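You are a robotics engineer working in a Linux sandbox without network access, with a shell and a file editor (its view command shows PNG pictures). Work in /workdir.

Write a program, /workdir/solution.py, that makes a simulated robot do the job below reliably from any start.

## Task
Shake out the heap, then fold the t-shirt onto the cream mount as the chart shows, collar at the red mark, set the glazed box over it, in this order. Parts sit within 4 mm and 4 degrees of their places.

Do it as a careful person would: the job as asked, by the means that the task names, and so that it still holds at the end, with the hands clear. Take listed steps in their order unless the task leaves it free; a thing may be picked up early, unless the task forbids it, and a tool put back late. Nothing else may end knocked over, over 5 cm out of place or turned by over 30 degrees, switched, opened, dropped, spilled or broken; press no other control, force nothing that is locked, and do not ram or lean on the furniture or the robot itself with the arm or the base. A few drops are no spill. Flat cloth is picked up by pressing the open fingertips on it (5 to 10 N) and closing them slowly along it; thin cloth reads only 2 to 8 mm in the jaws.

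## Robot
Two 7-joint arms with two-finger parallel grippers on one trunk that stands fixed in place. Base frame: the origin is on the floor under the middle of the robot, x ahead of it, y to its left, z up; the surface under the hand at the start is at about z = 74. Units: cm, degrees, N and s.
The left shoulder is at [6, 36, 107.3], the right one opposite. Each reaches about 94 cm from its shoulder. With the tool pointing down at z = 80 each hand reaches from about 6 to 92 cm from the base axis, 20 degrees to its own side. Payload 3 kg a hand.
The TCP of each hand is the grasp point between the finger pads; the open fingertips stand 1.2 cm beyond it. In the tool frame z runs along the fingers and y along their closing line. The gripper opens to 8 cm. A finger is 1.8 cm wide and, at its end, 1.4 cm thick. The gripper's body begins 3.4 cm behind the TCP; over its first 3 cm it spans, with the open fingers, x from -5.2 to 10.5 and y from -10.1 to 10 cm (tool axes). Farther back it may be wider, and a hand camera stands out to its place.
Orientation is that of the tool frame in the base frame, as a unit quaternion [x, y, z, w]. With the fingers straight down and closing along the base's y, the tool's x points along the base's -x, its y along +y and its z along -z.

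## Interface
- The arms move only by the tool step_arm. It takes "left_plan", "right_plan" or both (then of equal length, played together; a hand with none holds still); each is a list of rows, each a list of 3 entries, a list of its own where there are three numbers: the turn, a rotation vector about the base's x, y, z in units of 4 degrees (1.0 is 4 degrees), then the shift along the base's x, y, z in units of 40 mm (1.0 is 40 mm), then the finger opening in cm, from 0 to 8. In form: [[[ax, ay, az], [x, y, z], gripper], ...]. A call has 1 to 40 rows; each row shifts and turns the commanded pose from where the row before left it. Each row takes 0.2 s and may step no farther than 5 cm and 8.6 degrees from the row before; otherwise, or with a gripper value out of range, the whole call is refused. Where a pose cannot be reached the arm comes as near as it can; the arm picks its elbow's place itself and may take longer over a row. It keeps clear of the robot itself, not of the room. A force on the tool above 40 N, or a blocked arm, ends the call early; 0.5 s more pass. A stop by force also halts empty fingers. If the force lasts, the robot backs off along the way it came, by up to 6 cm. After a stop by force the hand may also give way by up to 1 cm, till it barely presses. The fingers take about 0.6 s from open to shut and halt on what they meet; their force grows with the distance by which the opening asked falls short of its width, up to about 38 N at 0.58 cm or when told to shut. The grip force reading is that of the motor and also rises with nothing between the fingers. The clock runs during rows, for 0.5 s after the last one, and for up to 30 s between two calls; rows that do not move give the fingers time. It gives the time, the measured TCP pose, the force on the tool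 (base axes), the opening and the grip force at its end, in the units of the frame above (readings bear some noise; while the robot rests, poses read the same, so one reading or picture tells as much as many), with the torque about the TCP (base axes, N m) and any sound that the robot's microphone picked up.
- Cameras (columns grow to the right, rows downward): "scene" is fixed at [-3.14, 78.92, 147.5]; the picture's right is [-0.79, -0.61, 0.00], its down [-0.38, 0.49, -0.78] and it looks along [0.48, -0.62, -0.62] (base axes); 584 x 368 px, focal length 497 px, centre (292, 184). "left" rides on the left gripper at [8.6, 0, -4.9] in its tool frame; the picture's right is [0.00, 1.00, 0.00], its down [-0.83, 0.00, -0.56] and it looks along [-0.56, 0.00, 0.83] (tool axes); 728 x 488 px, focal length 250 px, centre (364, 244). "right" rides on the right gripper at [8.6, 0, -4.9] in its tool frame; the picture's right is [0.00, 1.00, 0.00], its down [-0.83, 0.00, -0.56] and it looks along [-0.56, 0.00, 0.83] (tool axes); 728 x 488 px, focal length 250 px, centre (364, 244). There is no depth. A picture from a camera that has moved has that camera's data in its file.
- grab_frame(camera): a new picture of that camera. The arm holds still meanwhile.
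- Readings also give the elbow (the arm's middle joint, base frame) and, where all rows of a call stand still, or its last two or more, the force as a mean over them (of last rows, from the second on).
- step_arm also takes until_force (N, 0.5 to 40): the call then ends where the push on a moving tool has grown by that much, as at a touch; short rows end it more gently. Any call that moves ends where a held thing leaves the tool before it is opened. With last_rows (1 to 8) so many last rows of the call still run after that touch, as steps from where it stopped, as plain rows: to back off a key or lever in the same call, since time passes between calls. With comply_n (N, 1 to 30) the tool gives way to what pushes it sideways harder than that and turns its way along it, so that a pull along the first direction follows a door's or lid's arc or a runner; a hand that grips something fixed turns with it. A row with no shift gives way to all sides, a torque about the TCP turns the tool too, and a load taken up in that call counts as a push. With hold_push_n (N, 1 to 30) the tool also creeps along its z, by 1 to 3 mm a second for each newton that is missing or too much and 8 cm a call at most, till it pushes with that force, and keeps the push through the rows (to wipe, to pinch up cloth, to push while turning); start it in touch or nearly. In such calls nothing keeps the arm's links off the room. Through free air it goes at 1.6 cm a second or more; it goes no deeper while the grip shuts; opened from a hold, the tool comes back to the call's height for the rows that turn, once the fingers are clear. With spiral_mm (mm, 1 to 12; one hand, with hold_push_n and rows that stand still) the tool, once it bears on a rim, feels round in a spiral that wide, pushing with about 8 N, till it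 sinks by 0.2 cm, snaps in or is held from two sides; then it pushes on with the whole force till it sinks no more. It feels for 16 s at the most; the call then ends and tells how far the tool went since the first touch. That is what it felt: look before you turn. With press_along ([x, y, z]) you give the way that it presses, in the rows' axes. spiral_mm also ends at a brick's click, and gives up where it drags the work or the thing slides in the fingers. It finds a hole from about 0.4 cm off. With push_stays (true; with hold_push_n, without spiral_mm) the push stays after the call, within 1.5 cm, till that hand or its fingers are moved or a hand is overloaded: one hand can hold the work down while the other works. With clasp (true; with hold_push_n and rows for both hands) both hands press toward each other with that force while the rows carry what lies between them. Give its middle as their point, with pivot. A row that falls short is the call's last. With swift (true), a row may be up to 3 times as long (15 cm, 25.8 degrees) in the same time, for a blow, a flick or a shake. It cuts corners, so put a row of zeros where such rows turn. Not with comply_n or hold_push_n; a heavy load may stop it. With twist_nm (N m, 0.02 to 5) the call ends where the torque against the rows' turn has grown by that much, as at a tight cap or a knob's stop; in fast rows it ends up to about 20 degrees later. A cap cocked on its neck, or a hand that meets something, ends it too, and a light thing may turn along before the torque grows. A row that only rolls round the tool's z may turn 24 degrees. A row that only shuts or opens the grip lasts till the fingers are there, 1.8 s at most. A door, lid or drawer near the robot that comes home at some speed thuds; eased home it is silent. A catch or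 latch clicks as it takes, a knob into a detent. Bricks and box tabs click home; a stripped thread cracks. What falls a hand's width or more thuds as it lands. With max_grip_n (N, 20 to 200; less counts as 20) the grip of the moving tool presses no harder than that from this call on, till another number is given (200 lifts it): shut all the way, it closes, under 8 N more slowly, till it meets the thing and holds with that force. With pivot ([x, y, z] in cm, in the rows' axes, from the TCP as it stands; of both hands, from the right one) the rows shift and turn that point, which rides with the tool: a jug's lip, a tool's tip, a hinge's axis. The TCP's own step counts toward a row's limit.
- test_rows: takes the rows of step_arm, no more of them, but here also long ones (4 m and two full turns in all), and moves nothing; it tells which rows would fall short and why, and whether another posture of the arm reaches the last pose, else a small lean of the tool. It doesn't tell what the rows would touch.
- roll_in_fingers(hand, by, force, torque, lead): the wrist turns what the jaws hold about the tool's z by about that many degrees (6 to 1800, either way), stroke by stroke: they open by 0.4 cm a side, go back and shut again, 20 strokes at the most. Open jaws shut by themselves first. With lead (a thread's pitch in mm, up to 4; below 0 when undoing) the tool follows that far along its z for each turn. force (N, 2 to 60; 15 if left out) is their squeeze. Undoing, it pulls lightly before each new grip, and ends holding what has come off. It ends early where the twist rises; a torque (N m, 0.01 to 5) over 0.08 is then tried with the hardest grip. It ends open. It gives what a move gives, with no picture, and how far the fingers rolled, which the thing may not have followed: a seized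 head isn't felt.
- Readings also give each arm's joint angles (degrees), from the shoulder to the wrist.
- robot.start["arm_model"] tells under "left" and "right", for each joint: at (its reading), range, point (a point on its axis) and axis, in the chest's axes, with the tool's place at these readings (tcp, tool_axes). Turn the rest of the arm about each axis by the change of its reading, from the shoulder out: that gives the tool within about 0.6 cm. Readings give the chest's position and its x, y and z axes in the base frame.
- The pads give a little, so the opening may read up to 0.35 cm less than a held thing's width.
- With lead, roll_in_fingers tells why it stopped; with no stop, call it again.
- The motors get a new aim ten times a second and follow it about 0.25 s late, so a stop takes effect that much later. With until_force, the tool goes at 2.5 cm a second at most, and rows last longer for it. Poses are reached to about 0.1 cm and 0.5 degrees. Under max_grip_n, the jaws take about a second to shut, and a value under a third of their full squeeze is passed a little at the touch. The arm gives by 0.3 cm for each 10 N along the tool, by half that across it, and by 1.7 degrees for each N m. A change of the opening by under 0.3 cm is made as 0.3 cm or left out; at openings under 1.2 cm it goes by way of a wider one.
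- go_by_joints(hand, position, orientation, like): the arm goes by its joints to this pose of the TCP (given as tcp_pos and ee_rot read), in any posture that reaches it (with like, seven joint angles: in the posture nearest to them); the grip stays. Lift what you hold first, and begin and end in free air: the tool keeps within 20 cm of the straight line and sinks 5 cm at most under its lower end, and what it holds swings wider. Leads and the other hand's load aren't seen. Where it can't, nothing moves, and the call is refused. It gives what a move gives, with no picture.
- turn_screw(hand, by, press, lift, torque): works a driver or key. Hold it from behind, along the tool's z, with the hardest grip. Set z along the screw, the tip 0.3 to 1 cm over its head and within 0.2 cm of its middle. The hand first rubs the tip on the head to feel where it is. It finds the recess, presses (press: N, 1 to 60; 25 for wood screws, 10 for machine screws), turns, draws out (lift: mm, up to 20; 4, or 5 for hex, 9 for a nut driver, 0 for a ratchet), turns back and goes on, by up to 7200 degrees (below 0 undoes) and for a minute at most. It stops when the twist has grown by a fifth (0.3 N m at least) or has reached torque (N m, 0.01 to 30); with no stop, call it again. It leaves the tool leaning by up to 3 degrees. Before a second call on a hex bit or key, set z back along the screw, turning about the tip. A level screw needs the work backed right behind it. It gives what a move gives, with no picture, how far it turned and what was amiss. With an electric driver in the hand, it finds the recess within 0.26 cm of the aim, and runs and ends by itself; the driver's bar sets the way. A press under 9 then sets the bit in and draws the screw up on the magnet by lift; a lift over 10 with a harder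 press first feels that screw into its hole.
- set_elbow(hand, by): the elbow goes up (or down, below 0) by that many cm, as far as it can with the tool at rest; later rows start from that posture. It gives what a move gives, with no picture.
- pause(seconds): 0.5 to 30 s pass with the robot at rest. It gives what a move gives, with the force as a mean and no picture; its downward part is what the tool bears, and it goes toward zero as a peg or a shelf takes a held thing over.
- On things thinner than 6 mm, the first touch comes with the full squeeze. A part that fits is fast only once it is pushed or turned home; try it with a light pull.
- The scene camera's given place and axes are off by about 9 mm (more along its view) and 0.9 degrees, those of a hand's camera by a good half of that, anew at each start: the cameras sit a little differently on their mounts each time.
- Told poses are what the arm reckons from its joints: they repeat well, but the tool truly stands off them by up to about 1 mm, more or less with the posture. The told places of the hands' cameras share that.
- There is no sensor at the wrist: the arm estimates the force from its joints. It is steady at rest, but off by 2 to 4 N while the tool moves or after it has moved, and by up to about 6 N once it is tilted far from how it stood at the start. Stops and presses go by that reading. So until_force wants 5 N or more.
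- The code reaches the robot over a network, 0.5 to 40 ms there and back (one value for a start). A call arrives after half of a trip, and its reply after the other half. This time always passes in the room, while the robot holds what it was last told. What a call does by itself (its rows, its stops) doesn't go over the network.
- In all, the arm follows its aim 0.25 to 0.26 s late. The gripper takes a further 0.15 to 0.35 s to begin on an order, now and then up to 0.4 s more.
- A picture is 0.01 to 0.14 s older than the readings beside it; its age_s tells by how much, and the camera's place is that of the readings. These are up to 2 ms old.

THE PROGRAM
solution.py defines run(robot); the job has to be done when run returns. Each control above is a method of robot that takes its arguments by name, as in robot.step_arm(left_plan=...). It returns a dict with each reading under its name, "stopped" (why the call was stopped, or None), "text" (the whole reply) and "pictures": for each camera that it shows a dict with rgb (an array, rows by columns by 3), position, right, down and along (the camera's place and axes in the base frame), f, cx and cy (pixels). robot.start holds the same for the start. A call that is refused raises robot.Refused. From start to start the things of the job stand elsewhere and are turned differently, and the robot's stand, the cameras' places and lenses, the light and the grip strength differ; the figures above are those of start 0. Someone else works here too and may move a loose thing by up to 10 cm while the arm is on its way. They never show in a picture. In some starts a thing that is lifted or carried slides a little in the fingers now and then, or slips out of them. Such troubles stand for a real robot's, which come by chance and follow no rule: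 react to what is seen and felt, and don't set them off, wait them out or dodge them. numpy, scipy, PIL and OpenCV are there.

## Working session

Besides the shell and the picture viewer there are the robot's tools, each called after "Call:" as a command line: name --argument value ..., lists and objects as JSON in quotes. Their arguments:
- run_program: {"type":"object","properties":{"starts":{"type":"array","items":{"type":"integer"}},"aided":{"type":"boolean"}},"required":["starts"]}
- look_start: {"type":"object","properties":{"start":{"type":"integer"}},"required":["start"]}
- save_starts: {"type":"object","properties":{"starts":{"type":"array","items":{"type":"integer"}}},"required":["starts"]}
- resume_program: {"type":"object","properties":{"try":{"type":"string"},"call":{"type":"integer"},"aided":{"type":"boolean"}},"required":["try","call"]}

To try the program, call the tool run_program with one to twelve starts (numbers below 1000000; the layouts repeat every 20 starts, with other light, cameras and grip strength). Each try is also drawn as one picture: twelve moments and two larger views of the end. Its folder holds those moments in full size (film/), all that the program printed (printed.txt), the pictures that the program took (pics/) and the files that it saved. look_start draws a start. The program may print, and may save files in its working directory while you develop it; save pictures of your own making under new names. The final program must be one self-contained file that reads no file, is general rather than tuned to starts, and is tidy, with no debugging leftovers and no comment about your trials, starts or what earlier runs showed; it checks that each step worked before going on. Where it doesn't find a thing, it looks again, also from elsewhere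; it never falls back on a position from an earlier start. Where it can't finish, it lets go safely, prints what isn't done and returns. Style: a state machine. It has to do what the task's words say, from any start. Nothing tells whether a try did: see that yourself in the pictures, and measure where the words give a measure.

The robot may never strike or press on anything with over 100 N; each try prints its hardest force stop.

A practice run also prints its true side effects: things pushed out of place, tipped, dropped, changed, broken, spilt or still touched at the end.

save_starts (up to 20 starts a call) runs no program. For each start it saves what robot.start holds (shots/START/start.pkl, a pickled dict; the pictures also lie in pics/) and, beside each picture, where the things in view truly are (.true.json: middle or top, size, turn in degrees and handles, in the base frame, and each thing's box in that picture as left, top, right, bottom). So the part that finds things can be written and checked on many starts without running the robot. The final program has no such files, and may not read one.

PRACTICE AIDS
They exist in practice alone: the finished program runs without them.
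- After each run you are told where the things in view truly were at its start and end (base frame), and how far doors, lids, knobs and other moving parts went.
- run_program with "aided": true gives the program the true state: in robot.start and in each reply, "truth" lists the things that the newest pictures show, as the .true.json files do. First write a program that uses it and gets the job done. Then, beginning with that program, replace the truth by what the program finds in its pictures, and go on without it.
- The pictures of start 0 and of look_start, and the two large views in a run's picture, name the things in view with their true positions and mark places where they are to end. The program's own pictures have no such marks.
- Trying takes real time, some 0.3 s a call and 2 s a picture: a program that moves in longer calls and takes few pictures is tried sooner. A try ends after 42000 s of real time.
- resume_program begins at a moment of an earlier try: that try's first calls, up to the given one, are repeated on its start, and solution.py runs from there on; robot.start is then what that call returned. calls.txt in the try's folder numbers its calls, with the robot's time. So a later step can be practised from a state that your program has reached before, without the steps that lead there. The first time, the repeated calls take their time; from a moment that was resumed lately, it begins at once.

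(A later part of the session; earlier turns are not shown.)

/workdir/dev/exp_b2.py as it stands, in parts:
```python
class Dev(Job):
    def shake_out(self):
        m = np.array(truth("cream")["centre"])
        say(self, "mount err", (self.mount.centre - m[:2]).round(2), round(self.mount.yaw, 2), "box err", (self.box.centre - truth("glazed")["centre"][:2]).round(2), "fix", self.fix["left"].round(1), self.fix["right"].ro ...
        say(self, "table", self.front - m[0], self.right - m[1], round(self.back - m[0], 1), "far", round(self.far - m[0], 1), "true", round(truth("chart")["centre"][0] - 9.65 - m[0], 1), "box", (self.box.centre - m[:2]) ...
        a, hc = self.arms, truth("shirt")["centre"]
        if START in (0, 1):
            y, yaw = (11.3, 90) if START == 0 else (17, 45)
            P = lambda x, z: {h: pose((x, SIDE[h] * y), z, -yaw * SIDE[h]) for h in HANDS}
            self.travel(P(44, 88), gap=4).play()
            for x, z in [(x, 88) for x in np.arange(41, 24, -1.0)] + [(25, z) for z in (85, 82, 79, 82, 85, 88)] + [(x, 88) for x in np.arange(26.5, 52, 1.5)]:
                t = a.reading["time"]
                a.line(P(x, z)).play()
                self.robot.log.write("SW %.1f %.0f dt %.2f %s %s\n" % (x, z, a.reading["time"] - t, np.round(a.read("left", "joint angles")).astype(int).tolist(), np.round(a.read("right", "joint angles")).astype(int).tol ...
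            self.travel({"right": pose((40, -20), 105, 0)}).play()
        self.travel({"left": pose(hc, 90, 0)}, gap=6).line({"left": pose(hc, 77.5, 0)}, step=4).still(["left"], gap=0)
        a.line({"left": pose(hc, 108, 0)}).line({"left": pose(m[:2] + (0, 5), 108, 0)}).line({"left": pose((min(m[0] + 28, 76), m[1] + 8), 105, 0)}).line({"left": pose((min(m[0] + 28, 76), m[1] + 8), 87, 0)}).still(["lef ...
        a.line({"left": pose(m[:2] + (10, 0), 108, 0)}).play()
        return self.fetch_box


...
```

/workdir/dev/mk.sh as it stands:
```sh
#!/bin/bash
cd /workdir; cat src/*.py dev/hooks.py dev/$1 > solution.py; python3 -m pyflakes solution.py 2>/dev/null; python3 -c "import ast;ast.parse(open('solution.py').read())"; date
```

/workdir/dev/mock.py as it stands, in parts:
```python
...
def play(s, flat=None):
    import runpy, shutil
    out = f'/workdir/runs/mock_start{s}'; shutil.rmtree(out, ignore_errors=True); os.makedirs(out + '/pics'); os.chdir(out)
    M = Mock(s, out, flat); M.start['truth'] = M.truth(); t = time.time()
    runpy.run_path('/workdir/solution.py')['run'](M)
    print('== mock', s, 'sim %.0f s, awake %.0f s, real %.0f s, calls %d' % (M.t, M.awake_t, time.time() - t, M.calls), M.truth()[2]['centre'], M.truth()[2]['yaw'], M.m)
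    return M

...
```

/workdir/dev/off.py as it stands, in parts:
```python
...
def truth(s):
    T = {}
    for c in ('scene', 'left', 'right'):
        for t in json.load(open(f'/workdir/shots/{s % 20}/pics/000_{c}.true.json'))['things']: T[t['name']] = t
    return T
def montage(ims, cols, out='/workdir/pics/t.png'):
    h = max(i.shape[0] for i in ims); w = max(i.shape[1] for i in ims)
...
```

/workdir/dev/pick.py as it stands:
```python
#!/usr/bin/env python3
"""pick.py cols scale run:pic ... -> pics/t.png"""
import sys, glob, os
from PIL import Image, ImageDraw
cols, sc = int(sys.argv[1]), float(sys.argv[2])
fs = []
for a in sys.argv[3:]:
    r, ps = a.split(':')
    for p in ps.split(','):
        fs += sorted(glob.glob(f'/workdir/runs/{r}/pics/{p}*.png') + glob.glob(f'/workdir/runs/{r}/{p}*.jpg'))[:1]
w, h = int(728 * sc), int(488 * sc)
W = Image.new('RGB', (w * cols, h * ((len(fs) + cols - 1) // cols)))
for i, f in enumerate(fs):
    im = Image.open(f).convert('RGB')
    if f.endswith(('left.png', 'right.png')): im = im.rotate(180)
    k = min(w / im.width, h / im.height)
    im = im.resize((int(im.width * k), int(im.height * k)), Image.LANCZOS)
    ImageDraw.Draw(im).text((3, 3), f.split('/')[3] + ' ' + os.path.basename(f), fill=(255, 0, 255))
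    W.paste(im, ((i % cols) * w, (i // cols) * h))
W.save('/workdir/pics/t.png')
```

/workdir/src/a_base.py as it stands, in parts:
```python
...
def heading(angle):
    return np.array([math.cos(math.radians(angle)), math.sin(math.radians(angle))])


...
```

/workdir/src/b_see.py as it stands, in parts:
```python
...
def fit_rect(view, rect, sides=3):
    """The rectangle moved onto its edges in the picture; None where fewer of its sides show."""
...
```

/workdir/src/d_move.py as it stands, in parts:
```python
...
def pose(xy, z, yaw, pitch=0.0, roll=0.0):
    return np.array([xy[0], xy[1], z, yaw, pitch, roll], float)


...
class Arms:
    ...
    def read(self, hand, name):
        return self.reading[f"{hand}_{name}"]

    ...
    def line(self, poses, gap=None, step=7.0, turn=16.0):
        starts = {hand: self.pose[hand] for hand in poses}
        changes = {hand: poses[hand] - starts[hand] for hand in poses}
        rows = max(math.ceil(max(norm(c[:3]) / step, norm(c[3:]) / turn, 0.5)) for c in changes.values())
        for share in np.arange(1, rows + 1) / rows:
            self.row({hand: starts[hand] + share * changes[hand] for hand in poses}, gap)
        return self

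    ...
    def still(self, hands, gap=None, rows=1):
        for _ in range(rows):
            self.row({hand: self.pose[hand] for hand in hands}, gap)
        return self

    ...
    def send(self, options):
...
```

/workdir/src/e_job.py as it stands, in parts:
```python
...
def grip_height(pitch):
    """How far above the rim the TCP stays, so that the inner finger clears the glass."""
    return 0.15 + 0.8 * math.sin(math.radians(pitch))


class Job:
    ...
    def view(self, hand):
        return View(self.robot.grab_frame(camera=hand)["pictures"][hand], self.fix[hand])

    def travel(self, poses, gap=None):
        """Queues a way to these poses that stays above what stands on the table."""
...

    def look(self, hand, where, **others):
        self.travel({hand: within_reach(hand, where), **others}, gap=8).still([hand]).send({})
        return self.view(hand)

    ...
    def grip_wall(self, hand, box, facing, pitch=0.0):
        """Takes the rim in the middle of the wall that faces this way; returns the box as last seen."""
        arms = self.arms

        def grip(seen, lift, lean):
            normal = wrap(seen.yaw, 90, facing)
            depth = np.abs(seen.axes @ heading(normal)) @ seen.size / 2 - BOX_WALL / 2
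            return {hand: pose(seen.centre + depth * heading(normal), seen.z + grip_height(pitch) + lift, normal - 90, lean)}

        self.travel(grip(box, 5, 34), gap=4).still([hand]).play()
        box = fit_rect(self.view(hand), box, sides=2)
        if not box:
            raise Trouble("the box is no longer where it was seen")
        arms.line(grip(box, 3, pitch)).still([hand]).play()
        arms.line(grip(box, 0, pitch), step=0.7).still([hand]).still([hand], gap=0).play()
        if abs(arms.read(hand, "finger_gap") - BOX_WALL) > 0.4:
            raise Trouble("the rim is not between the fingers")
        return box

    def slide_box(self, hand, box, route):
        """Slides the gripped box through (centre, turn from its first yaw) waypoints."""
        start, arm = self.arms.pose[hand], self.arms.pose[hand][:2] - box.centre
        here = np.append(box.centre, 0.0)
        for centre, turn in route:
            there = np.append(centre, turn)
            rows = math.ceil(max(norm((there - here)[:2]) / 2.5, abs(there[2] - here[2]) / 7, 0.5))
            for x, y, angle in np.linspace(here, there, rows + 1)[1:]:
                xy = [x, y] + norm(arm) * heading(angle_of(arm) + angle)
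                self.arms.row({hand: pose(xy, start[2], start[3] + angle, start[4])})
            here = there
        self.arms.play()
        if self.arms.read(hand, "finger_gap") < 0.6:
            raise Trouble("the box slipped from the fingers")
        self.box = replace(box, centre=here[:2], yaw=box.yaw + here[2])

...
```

```bash
cd /workdir; python3 - <<'E'
s=open('/workdir/src/e_job.py').read()
s=s.replace("""            return {hand: pose(seen.centre + depth * heading(normal), seen.z + grip_height(pitch) + lift, normal - 90, lean)}

        self.travel(grip(box, 5, 34), gap=4).still([hand]).play()
        box = fit_rect(self.view(hand), box, sides=2)
""","""            return pose(seen.centre + depth * heading(normal), seen.z + grip_height(pitch) + lift, normal - 90, lean)

        box = fit_rect(self.look(hand, grip(box, 5, 28), gap=4), box, sides=2)
""")
s=s.replace("arms.line(grip(box, 3, pitch))","arms.line({hand: grip(box, 3, pitch)})").replace("arms.line(grip(box, 0, pitch), step=0.7)","arms.line({hand: grip(box, 0, pitch)}, step=0.7)")
s=s.replace("def look(self, hand, where, **others):","def look(self, hand, where, gap=8, **others):").replace("**others}, gap=8).still([hand]).send({})","**others}, gap).still([hand]).send({})")
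open('/workdir/src/e_job.py','w').write(s)
s=open('/workdir/dev/off.py').read()
s=s.replace("    return T\ndef montage","""    T.setdefault('cream mount', {'name': 'cream mount', 'centre': [round(T['baby t-shirt']['centre'][0] / 5) * 5 - 1, round(T['baby t-shirt']['centre'][1] / 5) * 5 + 33.5, 75.0], 'yaw': -90.0})
    return T
def montage""")
open('/workdir/dev/off.py','w').write(s)
E
sed -i 's/min(m\[0\] + 28, 76)/min(m[0] + 28, 72)/g' dev/exp_b2.py; dev/mk.sh exp_b2.py; python3 dev/mock.py 48 56 57 58 59 3 6 7 10 11 2>&1 | grep -E "MOCK|TROU|==|Error" | cut -c1-220
```

```text
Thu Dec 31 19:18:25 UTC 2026
      MOCK 38 left out of reach  left out of reach [ 72.  76. 105.]
== mock 48 sim 96 s, awake 9 s, real 5 s, calls 67 [54.02, 68.49, 78.46] 90.0 [54.  68.5 75. ]
      MOCK 30 left out of reach  left out of reach [ 72.  77. 105.]
== mock 56 sim 90 s, awake 8 s, real 4 s, calls 59 [44.0, 68.48, 78.46] -270.0 [44.  68.5 75. ]
== mock 57 sim 97 s, awake 9 s, real 5 s, calls 67 [44.04, 58.46, 78.46] -89.9 [44.  58.5 75. ]
== mock 58 sim 96 s, awake 9 s, real 5 s, calls 67 [49.01, 63.49, 78.46] -90.0 [49.  63.5 75. ]
== mock 59 sim 98 s, awake 9 s, real 5 s, calls 67 [49.04, 58.47, 78.46] 89.9 [49.  58.5 75. ]
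== mock 3 sim 91 s, awake 8 s, real 4 s, calls 59 [44.02, 58.46, 78.46] -90.0 [44.  58.5 75. ]
== mock 6 sim 91 s, awake 8 s, real 4 s, calls 59 [44.04, 58.45, 78.46] -270.0 [44.  58.5 75. ]
== mock 7 sim 96 s, awake 9 s, real 5 s, calls 67 [44.03, 58.46, 78.46] -269.9 [44.  58.5 75. ]
== mock 10 sim 97 s, awake 9 s, real 5 s, calls 67 [44.05, 58.45, 78.46] -89.9 [44.  58.5 75. ]
== mock 11 sim 96 s, awake 9 s, real 5 s, calls 67 [44.03, 63.48, 78.46] 90.0 [44.  63.5 75. ]
```

Call:
run_program --starts '[0,1,46,48,53,55,56,57,58]' --aided true

```text
start 0: the program ran to its end; ended at 41 s after 34 calls; force stops 1, the hardest at 64 N; side effects: ks cover is still touched; picture: runs/011_start0/film.png
truly, at the start (base frame, cm): baby t-shirt middle [45.0, 25.0, 77.1], its own corners (two of the hem, then the upper outer ends) [[41.8, 22.7, 74.1], [40.0, 29.7, 74.1], [41.1, 31.1, 74.1], [51.4, 20.1, 74.1]], the middle of its top edge [45.3, 29.2, 77.8], 21% lying open; glazed box middle [49.3, -11.6, 77.5], turned -11.0 degrees; cream mount middle [44.0, 58.5, 75.0], turned -90.0 degrees; folding chart middle [68.3, 25.2, 87.3], turned -90.0 degrees; box frame back middle [44.0, 58.5, 74.4], turned -90.0 degrees
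truly, at the end (base frame, cm): baby t-shirt middle [45.0, 25.0, 77.1], its own corners (two of the hem, then the upper outer ends) [[41.8, 22.7, 74.1], [40.0, 29.7, 74.1], [41.1, 31.1, 74.1], [51.4, 20.1, 74.1]], the middle of its top edge [45.3, 29.2, 77.8], 21% lying open; glazed box middle [70.9, -19.6, 77.5], turned 0.0 degrees; cream mount middle [44.0, 58.5, 75.0], turned -90.0 degrees; box frame back middle [44.0, 58.5, 74.4], turned -90.0 degrees; card tray middle [69.6, 70.5, 76.7], turned 88.0 degrees
t=19.4 w=43 survey done
t=30.2 w=68 park_box done
t=40.5 w=93 TROUBLE park_box stopped in row 9 (right hand): the force on the tool passed its limit at 64 N (the readings are from after the stop); the commanded pose is now the measured one l [47.3, 66.2, 98.8, -0.2, 22.3, 0.2] F[0.9, 0.9, -0.4] g8.00/0 | r [60.6, -19.5, 81.0, 89.8, -0.2, 0.1] F[-1.2, -0.6, 0.9] g1.18/38

start 1: the program ran to its end; ended at 42 s after 34 calls; force stops 1, the hardest at 59 N; side effects: ks cover is still touched; picture: runs/011_start1/film.png
truly, at the start (base frame, cm): baby t-shirt middle [44.9, 26.0, 77.2], its own corners (two of the hem, then the upper outer ends) [[49.8, 29.3, 74.2], [45.7, 28.4, 74.2], [36.9, 31.5, 74.5], [48.1, 17.3, 74.1]], the middle of its top edge [36.6, 21.5, 75.0], 24% lying open; glazed box middle [43.1, -3.3, 77.5], turned -22.0 degrees; cream mount middle [44.0, 58.5, 75.0], turned -90.0 degrees; box frame back middle [44.0, 58.5, 74.4], turned -90.0 degrees; folding chart middle [72.2, 22.3, 87.3], turned -93.0 degrees
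truly, at the end (base frame, cm): baby t-shirt middle [44.9, 26.0, 77.2], its own corners (two of the hem, then the upper outer ends) [[49.8, 29.3, 74.2], [45.7, 28.4, 74.2], [36.9, 31.5, 74.5], [48.1, 17.3, 74.1]], the middle of its top edge [36.6, 21.5, 75.0], 24% lying open; glazed box middle [62.7, -19.5, 77.5], turned 0.0 degrees; cream mount middle [44.0, 58.5, 75.0], turned -90.0 degrees; box frame back middle [44.0, 58.5, 74.4], turned -90.0 degrees; card tray middle [71.7, 63.0, 76.7], turned 82.0 degrees
t=20.0 w=41 survey done
t=32.3 w=67 park_box done
t=42.0 w=89 TROUBLE park_box stopped in row 7 (right hand): the force on the tool passed its limit at 59 N (the readings are from after the stop); the commanded pose is now the measured one l [47.8, 66.0, 98.8, -0.2, 22.4, 0.2] F[-1.0, -0.5, 1.3] g8.00/0 | r [52.4, -19.5, 81.0, 90.2, -0.0, 0.2] F[1.9, -2.4, 0.8] g1.20/22

start 46: the program ran to its end; ended at 114 s after 59 calls; force stops 0; side effects: none; picture: runs/011_start46/film.png
truly, at the start (base frame, cm): baby t-shirt middle [45.1, 24.0, 77.2], its own corners (two of the hem, then the upper outer ends) [[40.2, 20.8, 74.2], [44.3, 21.6, 74.2], [53.1, 18.6, 74.5], [41.9, 32.7, 74.1]], the middle of its top edge [53.4, 28.6, 75.0], 24% lying open; glazed box middle [42.6, -6.3, 77.5], turned 58.0 degrees; cream mount middle [44.0, 58.5, 75.0], turned -90.0 degrees; box frame back middle [44.0, 58.5, 74.4], turned -90.0 degrees; folding chart middle [72.5, 24.9, 87.3], turned -90.0 degrees; card tray middle [69.7, 63.6, 76.7], turned 90.0 degrees
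truly, at the end (base frame, cm): baby t-shirt middle [72.0, 66.3, 77.7], its own corners (two of the hem, then the upper outer ends) [[68.7, 60.4, 74.6], [71.1, 65.7, 76.1], [79.8, 65.9, 74.5], [62.3, 63.7, 74.5]], the middle of its top edge [75.2, 69.9, 74.5], 20% lying open; glazed box middle [43.9, 58.5, 78.4], turned 90.0 degrees; cream mount middle [44.0, 58.6, 75.0], turned -90.0 degrees; box frame back middle [44.0, 58.6, 74.4], turned -90.0 degrees; card tray middle [69.7, 63.6, 76.7], turned 90.0 degrees; folding chart middle [72.5, 24.9, 87.3], turned -90.0 degrees
t=19.7 w=43 survey done
t=38.0 w=85 park_box done
t=41.6 w=94 park_box done
t=41.6 w=94 mount err [ 0.   -0.04] -0.19 box err [-0.02 -0.11] fix [-0.   0.  -0.5 -0.2 -0.3 -0.4] [ 0.6  1.   0.3 -0.3  0.   0.4]
t=41.6 w=94 table -20.5 -90.0 40.0 far 16.2 true 18.8 box [ 27.1 -78.2]
t=56.0 w=306 shake_out done
t=73.6 w=345 fetch_box done
t=110.5 w=438 set_box done
   seated? [43.9  58.49] -0.49 [81.8  81.93 81.83 81.96]
t=114.0 w=447 check_box done

start 48: the program ran to its end; ended at 115 s after 67 calls; force stops 0; side effects: none; picture: runs/011_start48/film.png
truly, at the start (base frame, cm): baby t-shirt middle [55.1, 35.0, 77.1], its own corners (two of the hem, then the upper outer ends) [[58.2, 37.3, 74.1], [60.0, 30.3, 74.1], [58.9, 28.9, 74.1], [48.6, 39.9, 74.1]], the middle of its top edge [54.7, 30.8, 77.8], 21% lying open; glazed box middle [52.3, 9.5, 77.5], turned -157.0 degrees; cream mount middle [54.0, 68.5, 75.0], turned -90.0 degrees; box frame back middle [54.0, 68.5, 74.4], turned -90.0 degrees
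truly, at the end (base frame, cm): baby t-shirt middle [71.6, 76.8, 79.0], its own corners (two of the hem, then the upper outer ends) [[73.0, 80.0, 76.9], [76.6, 75.7, 74.6], [73.4, 74.8, 75.2], [65.2, 82.7, 74.1]], the middle of its top edge [71.5, 70.6, 79.8], 19% lying open; glazed box middle [54.0, 68.7, 78.7], turned 90.0 degrees; cream mount middle [53.9, 68.6, 75.0], turned -90.0 degrees; box frame back middle [53.9, 68.5, 74.4], turned -90.0 degrees; card tray middle [82.4, 73.6, 76.7], turned 83.0 degrees; folding chart middle [82.7, 35.8, 87.3], turned -91.0 degrees
t=17.3 w=37 survey done
t=31.1 w=70 park_box done
t=44.2 w=104 park_box done
t=47.6 w=113 park_box done
t=47.6 w=113 mount err [-0.05 -0.04] -0.17 box err [-0.09  0.22] fix [ 0.   0.3  0.3  0.  -0.5  0.5] [-0.1  0.2  0.  -0.5  0.1 -0.5]
t=47.6 w=113 table -21.0 -90.0 40.0 far 15.8 true 19.0 box [ 27. -78.]
t=57.5 w=290 shake_out done
t=74.5 w=333 fetch_box done
t=111.1 w=534 set_box done
   seated? [53.9  68.65] -0.06 [82.38 82.32 81.99 81.94]
t=114.7 w=543 check_box done

start 53: the program ran to its end; ended at 107 s after 59 calls; force stops 0; side effects: none; picture: runs/011_start53/film.png
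truly, at the start (base frame, cm): baby t-shirt middle [54.9, 26.0, 77.2], its own corners (two of the hem, then the upper outer ends) [[59.8, 29.2, 74.2], [55.7, 28.4, 74.2], [46.9, 31.4, 74.5], [58.1, 17.3, 74.1]], the middle of its top edge [46.6, 21.4, 75.0], 24% lying open; glazed box middle [53.2, -1.1, 77.5], turned 67.0 degrees; folding chart middle [81.9, 22.3, 87.3], turned -86.0 degrees; cream mount middle [54.0, 58.5, 75.0], turned -90.0 degrees; box frame back middle [54.0, 58.5, 74.4], turned -90.0 degrees
truly, at the end (base frame, cm): baby t-shirt middle [72.5, 66.6, 78.4], its own corners (two of the hem, then the upper outer ends) [[74.0, 71.6, 78.8], [73.1, 67.9, 77.9], [66.9, 68.4, 74.6], [80.9, 69.9, 74.5]], the middle of its top edge [70.9, 59.6, 80.5], 17% lying open; glazed box middle [53.9, 58.5, 78.4], turned 90.0 degrees; cream mount middle [53.9, 58.6, 75.0], turned -90.0 degrees; box frame back middle [53.9, 58.6, 74.4], turned -90.0 degrees; card tray middle [81.8, 59.4, 76.7], turned 89.0 degrees; folding chart middle [81.9, 22.3, 87.3], turned -86.0 degrees
t=18.2 w=37 survey done
t=34.8 w=75 park_box done
t=38.5 w=84 park_box done
t=38.5 w=84 mount err [-0.07  0.07] 0.03 box err [ 0.06 -0.05] fix [-0.1  0.1 -0.1  0.1  0.4 -0.2] [ 0.2  0.4 -0.6  0.   0.1 -0.2]
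t=38.5 w=84 table -20.5 -90.0 40.0 far 16.2 true 18.2 box [ 27.2 -78.1]
t=49.8 w=241 shake_out done
t=67.2 w=286 fetch_box done
t=103.8 w=464 set_box done
   seated? [53.83 58.57] 0.07 [81.93 81.89 81.93 81.89]
t=107.4 w=473 check_box done

start 55: the program ran to its end; ended at 33 s after 26 calls; force stops 1, the hardest at 40 N; side effects: ks cover is still touched; picture: runs/011_start55/film.png
truly, at the start (base frame, cm): baby t-shirt middle [45.0, 25.0, 77.1], its own corners (two of the hem, then the upper outer ends) [[41.8, 22.7, 74.1], [40.0, 29.7, 74.1], [41.1, 31.1, 74.1], [51.4, 20.1, 74.1]], the middle of its top edge [45.3, 29.2, 77.8], 21% lying open; glazed box middle [46.9, -6.5, 77.5], turned -98.0 degrees; cream mount middle [44.0, 58.5, 75.0], turned -90.0 degrees; box frame back middle [44.0, 58.5, 74.4], turned -90.0 degrees; folding chart middle [73.5, 25.0, 87.3], turned -90.0 degrees; card tray middle [71.0, 68.9, 76.7], turned 91.0 degrees
truly, at the end (base frame, cm): baby t-shirt middle [45.0, 25.0, 77.1], its own corners (two of the hem, then the upper outer ends) [[41.8, 22.7, 74.1], [40.0, 29.7, 74.1], [41.1, 31.1, 74.1], [51.4, 20.1, 74.1]], the middle of its top edge [45.3, 29.2, 77.8], 21% lying open; glazed box middle [68.0, -19.4, 77.5], turned 0.0 degrees; cream mount middle [44.0, 58.5, 75.0], turned -90.0 degrees; box frame back middle [44.0, 58.5, 74.4], turned -90.0 degrees; card tray middle [71.0, 68.9, 76.7], turned 91.0 degrees
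t=19.3 w=41 survey done
t=33.2 w=73 TROUBLE park_box stopped in row 30 (right hand): the force on the tool passed its limit at 40 N (the readings are from after the stop); the commanded pose is now the measured one l [47.3, 65.2, 98.7, 0.2, 21.6, 0.0] F[0.7, -0.3, -1.5] g8.01/0 | r [57.7, -19.5, 81.0, 89.8, 0.0, 0.2] F[0.3, -0.4, 2.6] g1.19/21

start 56: the program ran to its end; ended at 69 s after 43 calls; force stops 1, the hardest at 40 N; side effects: ks cover is still touched; picture: runs/011_start56/film.png
truly, at the start (base frame, cm): baby t-shirt middle [44.9, 36.0, 77.2], its own corners (two of the hem, then the upper outer ends) [[49.8, 39.2, 74.2], [45.7, 38.4, 74.2], [36.9, 41.4, 74.5], [48.1, 27.3, 74.1]], the middle of its top edge [36.6, 31.4, 75.0], 24% lying open; glazed box middle [47.3, 9.8, 77.5], turned 95.0 degrees; folding chart middle [73.1, 35.3, 87.3], turned -89.0 degrees; cream mount middle [44.0, 68.5, 75.0], turned -90.0 degrees; box frame back middle [44.0, 68.5, 74.4], turned -90.0 degrees
truly, at the end (base frame, cm): baby t-shirt middle [71.9, 75.4, 77.4], its own corners (two of the hem, then the upper outer ends) [[75.6, 84.0, 74.6], [73.1, 76.4, 76.5], [64.8, 77.7, 74.5], [80.2, 74.3, 75.6]], the middle of its top edge [69.8, 73.4, 74.6], 21% lying open; glazed box middle [52.9, -9.5, 77.5], turned 145.0 degrees; cream mount middle [44.0, 68.5, 75.0], turned -90.0 degrees; box frame back middle [44.0, 68.5, 74.4], turned -90.0 degrees; card tray middle [71.5, 72.6, 76.7], turned 97.0 degrees
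t=17.8 w=40 survey done
t=35.3 w=90 park_box done
t=38.8 w=99 park_box done
t=38.8 w=99 mount err [-0.03 -0.03] 0.09 box err [0.01 0.13] fix [-0.1 -0.2 -1.   0.1 -0.1 -0.2] [-0.1 -0.2  1.2  0.1 -0.6  0.8]
t=38.8 w=99 table -21.0 -90.0 40.0 far 16.2 true 19.4 box [ 27.1 -77.9]
t=53.0 w=304 shake_out done
t=56.7 w=313 TROUBLE fetch_box the box is no longer where it was seen l [54.1, 68.5, 108.0, 0.3, 0.0, 0.0] F[0.2, -0.2, 1.2] g6.04/0 | r [60.8, -9.3, 86.1, 90.1, 28.0, 0.2] F[-0.6, 0.2, 0.4] g4.00/0
t=68.5 w=341 TROUBLE fetch_box stopped in row 16 (right hand): the force on the tool passed its limit at 40 N (the readings are from after the stop); the commanded pose is now the measured one l [54.2, 68.6, 108.0, 0.3, 0.0, 0.0] F[0.1, -0.3, 0.1] g6.04/0 | r [44.6, -3.4, 81.1, 54.8, 0.1, 0.1] F[-0.8, -1.4, 0.4] g1.19/24

start 57: the program ran to its end; ended at 116 s after 67 calls; force stops 0; side effects: none; picture: runs/011_start57/film.png
truly, at the start (base frame, cm): baby t-shirt middle [45.0, 25.1, 77.1], its own corners (two of the hem, then the upper outer ends) [[48.2, 27.3, 74.1], [50.0, 20.4, 74.1], [48.9, 18.9, 74.1], [38.6, 29.9, 74.1]], the middle of its top edge [44.7, 20.8, 77.8], 21% lying open; glazed box middle [40.1, 1.5, 77.5], turned -17.0 degrees; cream mount middle [44.0, 58.5, 75.0], turned -90.0 degrees; box frame back middle [44.0, 58.5, 74.4], turned -90.0 degrees; folding chart middle [69.1, 21.1, 87.3], turned -91.0 degrees; card tray middle [72.9, 62.0, 76.7], turned 86.0 degrees
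truly, at the end (base frame, cm): baby t-shirt middle [70.7, 66.3, 77.4], its own corners (two of the hem, then the upper outer ends) [[74.4, 69.4, 74.6], [76.5, 65.2, 74.5], [76.0, 64.5, 75.6], [64.5, 72.0, 74.5]], the middle of its top edge [71.8, 60.6, 74.6], 20% lying open; glazed box middle [43.9, 58.6, 78.4], turned -90.0 degrees; cream mount middle [43.9, 58.5, 75.0], turned -90.0 degrees; box frame back middle [44.0, 58.5, 74.4], turned -90.0 degrees; card tray middle [72.9, 62.0, 76.7], turned 86.0 degrees; folding chart middle [69.1, 21.1, 87.3], turned -91.0 degrees
t=19.1 w=39 survey done
t=33.1 w=70 park_box done
t=45.9 w=106 park_box done
t=49.5 w=114 park_box done
t=49.5 w=114 mount err [-0.06  0.02] -0.04 box err [-0.15  0.  ] fix [ 0.1  0.2  0.2  0.5 -0.1 -0.7] [-0.3  0.2 -0.4 -0.   0.2 -0.3]
t=49.5 w=114 table -21.0 -90.0 40.0 far 15.2 true 15.4 box [ 26.9 -78. ]
t=60.0 w=279 shake_out done
t=77.2 w=320 fetch_box done
t=112.5 w=407 set_box done
   seated? [43.91 58.56] 0.13 [81.87 81.9  81.89 81.91]
t=116.4 w=416 check_box done

start 58: the program ran to its end; ended at 43 s after 38 calls; force stops 1, the hardest at 63 N; side effects: ks cover is still touched; picture: runs/011_start58/film.png
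truly, at the start (base frame, cm): baby t-shirt middle [50.1, 29.0, 77.2], its own corners (two of the hem, then the upper outer ends) [[45.2, 25.8, 74.2], [49.3, 26.6, 74.2], [58.1, 23.6, 74.5], [46.9, 37.7, 74.1]], the middle of its top edge [58.4, 33.6, 75.0], 24% lying open; glazed box middle [49.0, -3.8, 77.5], turned 32.0 degrees; cream mount middle [49.0, 63.5, 75.0], turned -90.0 degrees; box frame back middle [49.0, 63.5, 74.4], turned -90.0 degrees; folding chart middle [76.6, 31.1, 87.3], turned -89.0 degrees
truly, at the end (base frame, cm): baby t-shirt middle [50.1, 29.0, 77.2], its own corners (two of the hem, then the upper outer ends) [[45.2, 25.8, 74.2], [49.3, 26.6, 74.2], [58.1, 23.6, 74.5], [46.9, 37.7, 74.1]], the middle of its top edge [58.4, 33.6, 75.0], 24% lying open; glazed box middle [68.6, -14.6, 77.5], turned 0.0 degrees; cream mount middle [49.0, 63.5, 75.0], turned -90.0 degrees; box frame back middle [49.0, 63.5, 74.4], turned -90.0 degrees; card tray middle [76.3, 68.6, 76.7], turned 88.0 degrees
t=19.3 w=46 survey done
t=22.5 w=56 TROUBLE park_box the box is no longer where it was seen l [52.1, 69.8, 98.8, -0.2, 22.1, 0.3] F[-0.6, -1.3, -0.4] g8.00/0 | r [42.7, 6.3, 86.2, 31.8, 28.0, -0.1] F[-0.3, -0.1, 1.7] g4.00/0
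t=33.6 w=82 park_box done
t=43.0 w=103 TROUBLE park_box stopped in row 7 (right hand): the force on the tool passed its limit at 63 N (the readings are from after the stop); the commanded pose is now the measured one l [52.1, 69.8, 98.8, -0.2, 22.1, 0.3] F[-0.4, -0.7, 0.9] g8.00/0 | r [58.3, -14.4, 81.0, 90.0, 0.0, 0.0] F[2.1, -1.5, 0.8] g1.18/37
```

```bash
cd /workdir; grep -E "frame" runs/011_start56/log.txt | tail -7 | sed -E "s/\{'centre': [^}]*lies_open[^}]*\}//" | cut -c1-200; python3 dev/m.py 011_start56 3 0.6 -7:-1
```

```text
29 frame right [, {'centre': [71.1, -9.5, 77.5], 'yaw': -180.0, 'tilt': 0}, {'centre': [44.0, 68.5, 75.0], 'yaw': -90.0, 'tilt': 0}]
32 frame right [, {'centre': [71.1, -9.5, 77.5], 'yaw': -180.0, 'tilt': 0}, {'centre': [44.0, 68.5, 75.0], 'yaw': -90.0, 'tilt': 0}]
34 frame right [, {'centre': [73.0, -3.2, 77.5], 'yaw': 180.0, 'tilt': 0}, {'centre': [44.0, 68.5, 75.0], 'yaw': -90.0, 'tilt': 0}]
36 frame right [, {'centre': [73.0, -3.2, 77.5], 'yaw': 180.0, 'tilt': 0}, {'centre': [44.0, 68.5, 75.0], 'yaw': -90.0, 'tilt': 0}]
38 frame right [, {'centre': [73.0, -3.2, 77.5], 'yaw': 180.0, 'tilt': 0}, {'centre': [44.0, 68.5, 75.0], 'yaw': -90.0, 'tilt': 0}]
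42 frame left [, {'centre': [52.9, -9.5, 77.5], 'yaw': 145.0, 'tilt': 0}, {'centre': [44.0, 68.5, 75.0], 'yaw': -90.0, 'tilt': 0}]
43 frame right [, {'centre': [52.9, -9.5, 77.5], 'yaw': 145.0, 'tilt': 0}, {'centre': [44.0, 68.5, 75.0], 'yaw': -90.0, 'tilt': 0}]
/workdir/runs/011_start56 6
```

View /workdir/pics/t.png

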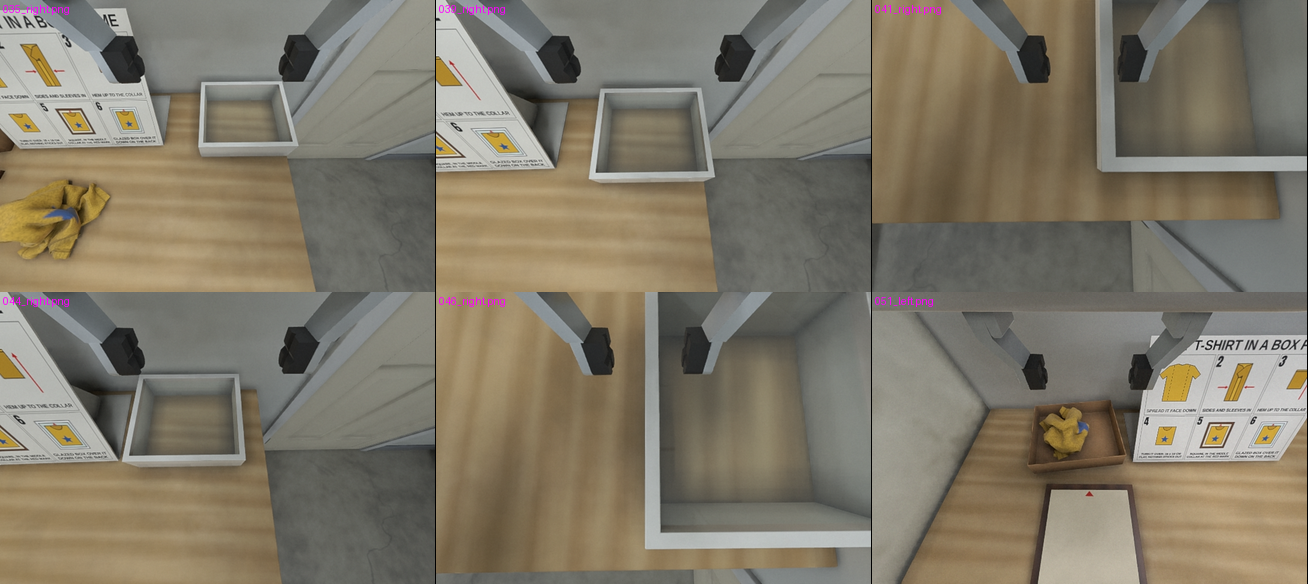

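```bash
cd /workdir; python3 - <<'E'
s=open('/workdir/src/e_job.py').read()
s=s.replace('''        """Slides the gripped box through (centre, turn from its first yaw) waypoints."""
        start, arm = self.arms.pose[hand], self.arms.pose[hand][:2] - box.centre
        here = np.append(box.centre, 0.0)
''','''        """Slides the gripped box through (centre, turn from its first yaw) waypoints, tipped a little so it can't jam."""
        start, arm = self.arms.pose[hand], self.arms.pose[hand][:2] - box.centre
        here, tip = np.append(box.centre, 0.0), np.array([0, 0, 0.75, 0, 0, 2.0])
        self.arms.line({hand: start + tip}, step=0.4)
''')
s=s.replace('''pose(xy, start[2], start[3] + angle, start[4])})
            here = there
        self.arms.play()
''','''pose(xy, start[2], start[3] + angle, start[4]) + tip})
            here = there
        self.arms.still([hand]).line({hand: self.arms.pose[hand] - 0.85 * tip}, step=0.4).play()
''')
open('/workdir/src/e_job.py','w').write(s)
E
python3 dev/pick.py 4 0.55 006_start0:050_right 006_start2:054_right,069_left 006_start4:054_left,069_left,087_left 006_start8:051_right 006_start11:055_right 006_start13:054_right,069_left,087_left 006_start1:050_left 006_start6:050_left,068_left 006_start9:054_left 006_start9:07
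```

```text
(no output)
```

View /workdir/pics/t.png

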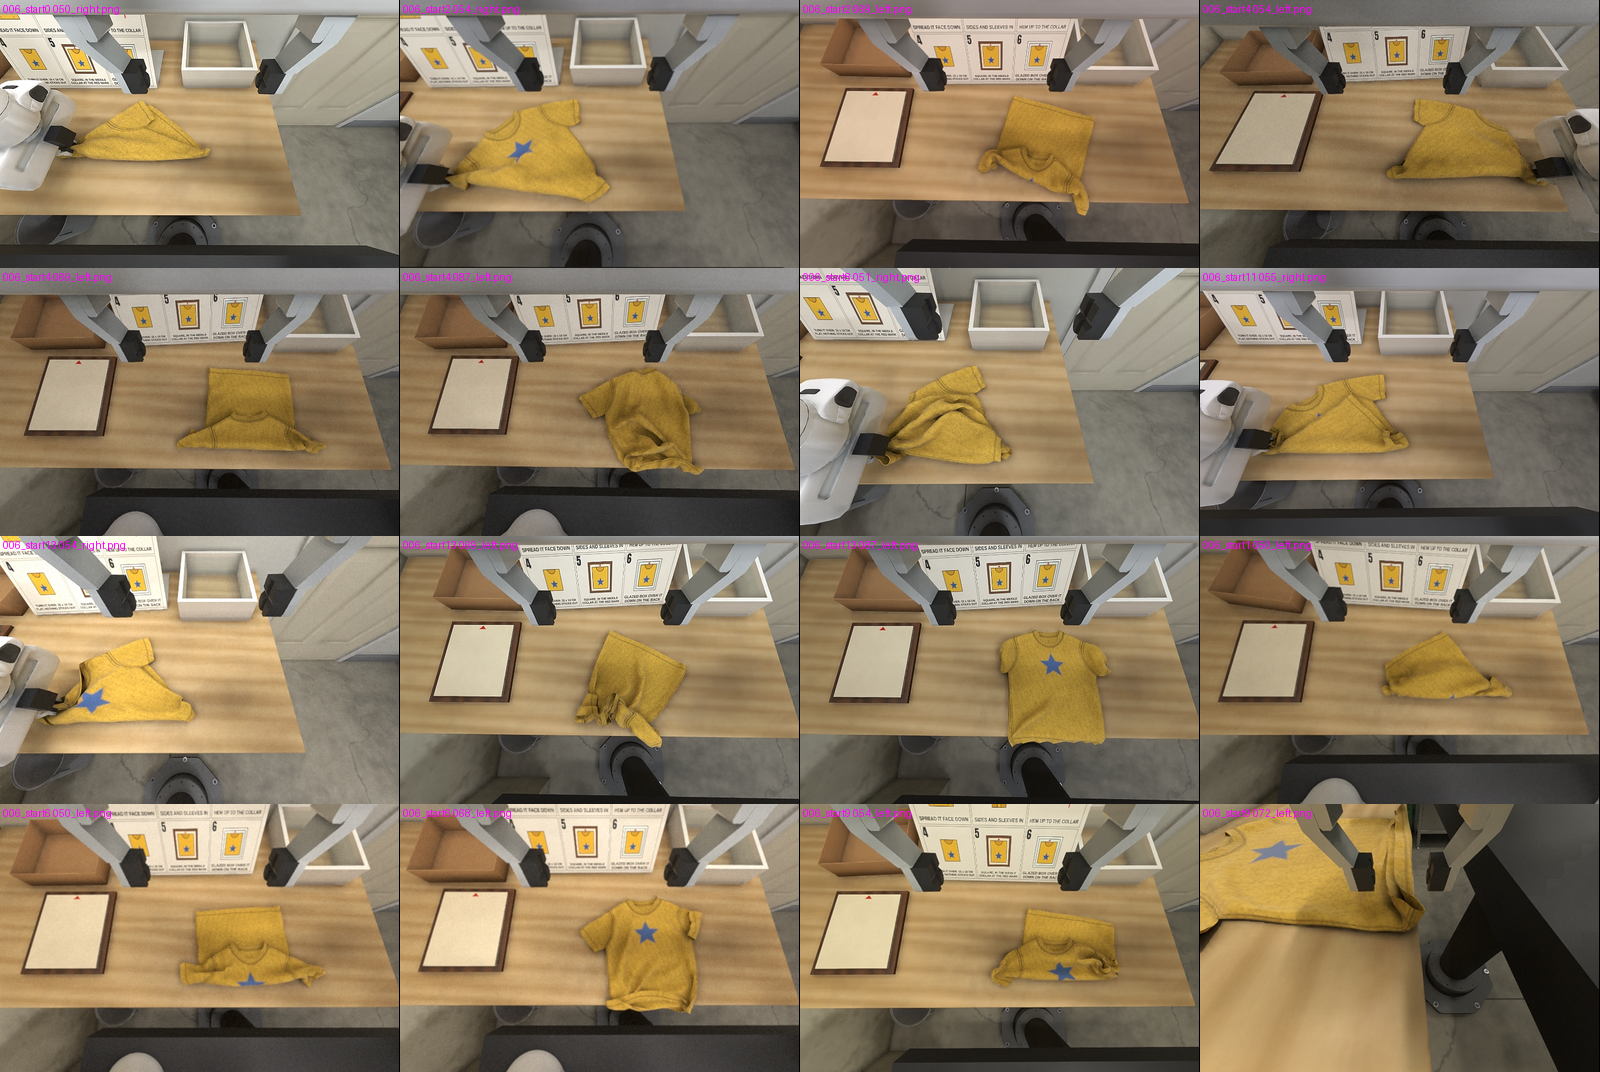

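```bash
cd /workdir; cat dev/exp_k.py; cat runs/008_start1/printed.txt | cut -c1-200 | head -70; grep -h -B1 "pinched" runs/006_start{9,13}/printed.txt | cut -c1-200 | grep -v "^--" | head -30
```

```text
def seq(robot, name, wps, step=4.5):
    A = Arms(robot)
    marks = []
    for l, r in wps:
        A.to({"left": (l[0], l[1], 2), "right": (r[0], r[1], 2)}, step=14 if not marks else 9, turn=30 if not marks else 22)
        marks.append(len(A.rows["left"]))
    try:
        r = robot.test_rows(left_plan=A.rows["left"][:40], right_plan=A.rows["right"][:40])
        print(name, marks, "::", r["text"][:420].replace("\n", " "))
    except robot.Refused as e:
        print(name, "refused", e)


def run(robot):
    print("wall", time.time() % 10000, os.getcwd())
    A = Arms(robot)
    A.to({"left": ((45, 20, 108), tool(-90), 4), "right": ((45, -12, 108), tool(90), 4)}).play()
    robot.start = A.state
    P = lambda x, y, z, *t: ((x, y, z), tool(*t))
    if start_no() == 0:
        for sep in (20, 16, 13, 11):
            for ph in (0, 10, 20):
                seq(robot, f"pair sep{sep} pitch{ph}", [(P(42, 15, 76, -90, -ph), P(42, -15, 76, 90, -ph)), (P(42, sep / 2, 76, -90, -ph), P(42, -sep / 2, 76, 90, -ph))])
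        for sep in (30, 27, 24, 22):
            seq(robot, f"B pair sep{sep}", [(P(50, 18, 76, 0), P(50, -18, 76, 0)), (P(50, sep / 2, 76, 0), P(50, -sep / 2, 76, 0))])
        for x in (28, 24, 20, 16):
            for y in (8, 13, 18):
                seq(robot, f"near x{x} y{y}", [(P(42, y + 2, 76, -90), P(42, -y - 2, 76, 90)), (P(x, y + 2, 76, -90), P(x, -y - 2, 76, 90))])
    else:
        for mx in (44, 54):
            for y0, y1 in ((-19, 15), (-9, 25)):
                for sense in (-1, 1):
                    for inward in (0, 1):
                        def pair(c, a):
                            d = 11.5 * heading(90 + a)
                            ly, ry = -90 + a, 90 + a
                            if inward and sense < 0: ly += 180
                            if inward and sense > 0: ry -= 180
                            return ((np.array(c) + d, tool(ly)), (np.array(c) - d, tool(ry)))
                        xc = mx - 4
                        seq(robot, f"lay mx{mx} y{y0} sense{sense} inward{inward}", [pair((xc, 3, 108), 0), pair((xc, 0, 108), 45 * sense), pair((xc, y0, 108), 90 * sense), pair((xc, y1, 77), 90 * sense), pair((xc, y1, 108), 90 * sense), pair((xc, y0, 77), 90 * sense)])
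    time.sleep(20)
    print("wall", time.time() % 10000)
wall 2017.8243498802185 /workdir/runs/008_start1
lay mx44 y-19 sense-1 inward0 [1, 4, 8, 14, 18, 24] :: every row is in reach
lay mx44 y-19 sense-1 inward1 [6, 9, 13, 19, 23, 29] :: every row is in reach
lay mx44 y-19 sense1 inward0 [1, 4, 8, 14, 18, 24] :: right hand would fall short: row 14, 15, 16, 17, 18, 19 (row 14: joint 1, 2 at its end (1 is at the shoulder); short by 7.7 cm and 0.0 degrees; an
lay mx44 y-19 sense1 inward1 [6, 9, 13, 19, 23, 29] :: left hand would fall short: row 11, 12, 13, 14 (row 11: the arm would meet the other arm; short by 2.3 cm and 4.0 degrees; another posture of the
lay mx44 y-9 sense-1 inward0 [1, 4, 7, 13, 17, 23] :: left hand would fall short: row 18 (row 18: the arm would meet the other arm; short by 5.6 cm and 0.0 degrees; another posture of the arm reaches 
lay mx44 y-9 sense-1 inward1 [6, 9, 12, 18, 22, 28] :: left hand would fall short: row 23 (row 23: the arm would meet the other arm; short by 5.9 cm and 0.0 degrees; another posture of the arm reaches
lay mx44 y-9 sense1 inward0 [1, 4, 7, 13, 17, 23] :: left hand would fall short: row 14, 15, 16 (row 14: joint 4 at its end (1 is at the shoulder); short by 2.6 cm and 0.0 degrees; another posture of 
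lay mx44 y-9 sense1 inward1 [6, 9, 12, 18, 22, 28] :: left hand would fall short: row 11, 12, 13, 19, 20, 21 (row 11: the arm would meet the other arm; short by 2.5 cm and 7.0 degrees; another posture
lay mx54 y-19 sense-1 inward0 [1, 4, 8, 14, 18, 24] :: left hand would fall short: row 8 (row 8: the arm is stretched; short by 0.6 cm and 1.0 degrees; another posture of the arm reaches the last pose
lay mx54 y-19 sense-1 inward1 [6, 9, 13, 19, 23, 29] :: left hand would fall short: row 13, 24 (row 13: the arm is stretched; short by 0.9 cm and 1.0 degrees; another posture of the arm reaches the la
lay mx54 y-19 sense1 inward0 [1, 4, 8, 14, 18, 24] :: left hand would fall short: row 6, 7, 8, 9 (row 6: the arm would meet the other arm; short by 2.7 cm and 4.0 degrees; another posture of the arm r
lay mx54 y-19 sense1 inward1 [6, 9, 13, 19, 23, 29] :: left hand would fall short: row 11, 12, 13, 14, 27, 28, 29 (row 11: the arm would meet the other arm; short by 2.0 cm and 3.0 degrees; another po
lay mx54 y-9 sense-1 inward0 [1, 4, 7, 13, 17, 23] :: every row is in reach
lay mx54 y-9 sense-1 inward1 [6, 9, 12, 18, 22, 28] :: every row is in reach
lay mx54 y-9 sense1 inward0 [1, 4, 7, 13, 17, 23] :: left hand would fall short: row 6, 7, 8, 16, 17, 18, 19, 20, 21, 22, 23 (row 6: the arm would meet the other arm; short by 1.8 cm and 5.0 degrees; 
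lay mx54 y-9 sense1 inward1 [6, 9, 12, 18, 22, 28] :: left hand would fall short: row 11, 12, 13, 21, 22, 23, 24, 25, 26, 27, 28 (row 11: the arm would meet the other arm; short by 1.6 cm and 4.0 degr
wall 2104.5170040130615
t=17.0 above | l [46.62, 36.8, 76.11] F [1.2, 1.2, -1.4] gap 5.01 grip 0
t=25.1 pinched B | l [46.65, 36.84, 75.45] F [0.7, -0.2, 5.8] gap 0.40 grip 21
t=34.4 above | r [45.45, 8.01, 76.13] F [0.6, 0.3, 1.2] gap 3.99 grip 0
t=42.5 pinched A | r [45.53, 8.07, 75.58] F [0.9, -0.1, 7.1] gap 0.79 grip 7
t=53.9 above | l [49.28, 24.75, 76.0] F [1.7, 0.0, -1.6] gap 3.99 grip 0
t=56.4 pinched A | l [49.4, 24.71, 75.44] F [0.1, -0.9, 5.6] gap 0.33 grip 32
t=69.0 above | l [53.82, 14.73, 75.82] F [-1.1, 1.1, -0.7] gap 4.00 grip 0 | r [49.07, -7.3, 75.99] F [0.1, -0.5, 0.1] gap 3.96 grip 0
t=71.7 pinched AA | l [53.81, 14.59, 75.41] F [-0.6, -3.2, 6.3] gap 0.25 grip 28 | r [49.07, -7.08, 75.35] F [-0.4, 2.2, 8.2] gap 0.38 grip 26
t=83.9 above | l [39.4, 22.86, 81.38] F [0.5, 1.1, -2.1] gap 4.06 grip 0 | r [30.16, 8.67, 81.95] F [0.0, 0.8, 0.2] gap 3.96 grip 0
t=87.4 pinched AA | l [39.39, 22.73, 79.27] F [0.4, 0.6, -0.2] gap 0.00 grip 24 | r [30.22, 8.48, 79.34] F [0.0, -1.0, -0.8] gap 0.00 grip 22
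t=15.8 above | l [58.39, 18.16, 76.12] F [-0.4, -0.2, 0.1] gap 5.00 grip 0
t=19.4 pinched B | l [58.51, 18.18, 75.45] F [-0.3, -1.2, 6.1] gap 0.44 grip 21
t=29.6 above | r [55.07, 8.6, 76.12] F [-0.1, 0.6, -0.2] gap 3.99 grip 0
t=32.2 pinched A | r [55.15, 8.78, 75.46] F [1.2, 2.6, 6.8] gap 0.40 grip 21
t=43.1 above | l [45.3, 18.5, 76.02] F [-1.0, 0.1, 1.3] gap 4.03 grip 0
t=53.5 pinched A | l [45.46, 18.42, 75.64] F [0.5, -0.8, 6.9] gap 0.86 grip 2
t=65.9 above | r [60.33, 6.6, 75.95] F [1.4, 0.5, 1.1] gap 4.01 grip 0
t=69.7 pinched A | r [60.36, 6.6, 75.46] F [-0.3, -0.4, 8.0] gap 0.29 grip 21
t=83.1 above | l [62.06, 18.11, 76.08] F [-0.9, -0.5, -0.7] gap 4.01 grip 0 | r [51.72, -2.42, 76.18] F [0.6, -1.0, 1.5] gap 4.01 grip 0
t=87.1 pinched AA | l [62.09, 17.99, 75.46] F [-3.2, -1.2, 6.8] gap 0.27 grip 19 | r [51.73, -2.3, 75.46] F [0.7, 1.3, 6.8] gap 0.30 grip 19
t=103.5 above | l [50.8, 18.67, 89.29] F [-0.1, 19.6, 5.5] gap 3.97 grip 0 | r [38.36, 8.29, 89.97] F [-1.0, -19.7, -3.5] gap 3.97 grip 0
t=106.3 pinched AA | l [50.67, 18.6, 87.95] F [0.2, 15.1, -0.3] gap 0.00 grip 15 | r [38.2, 8.42, 88.36] F [-1.8, -15.7, 1.1] gap 0.00 grip 15
```

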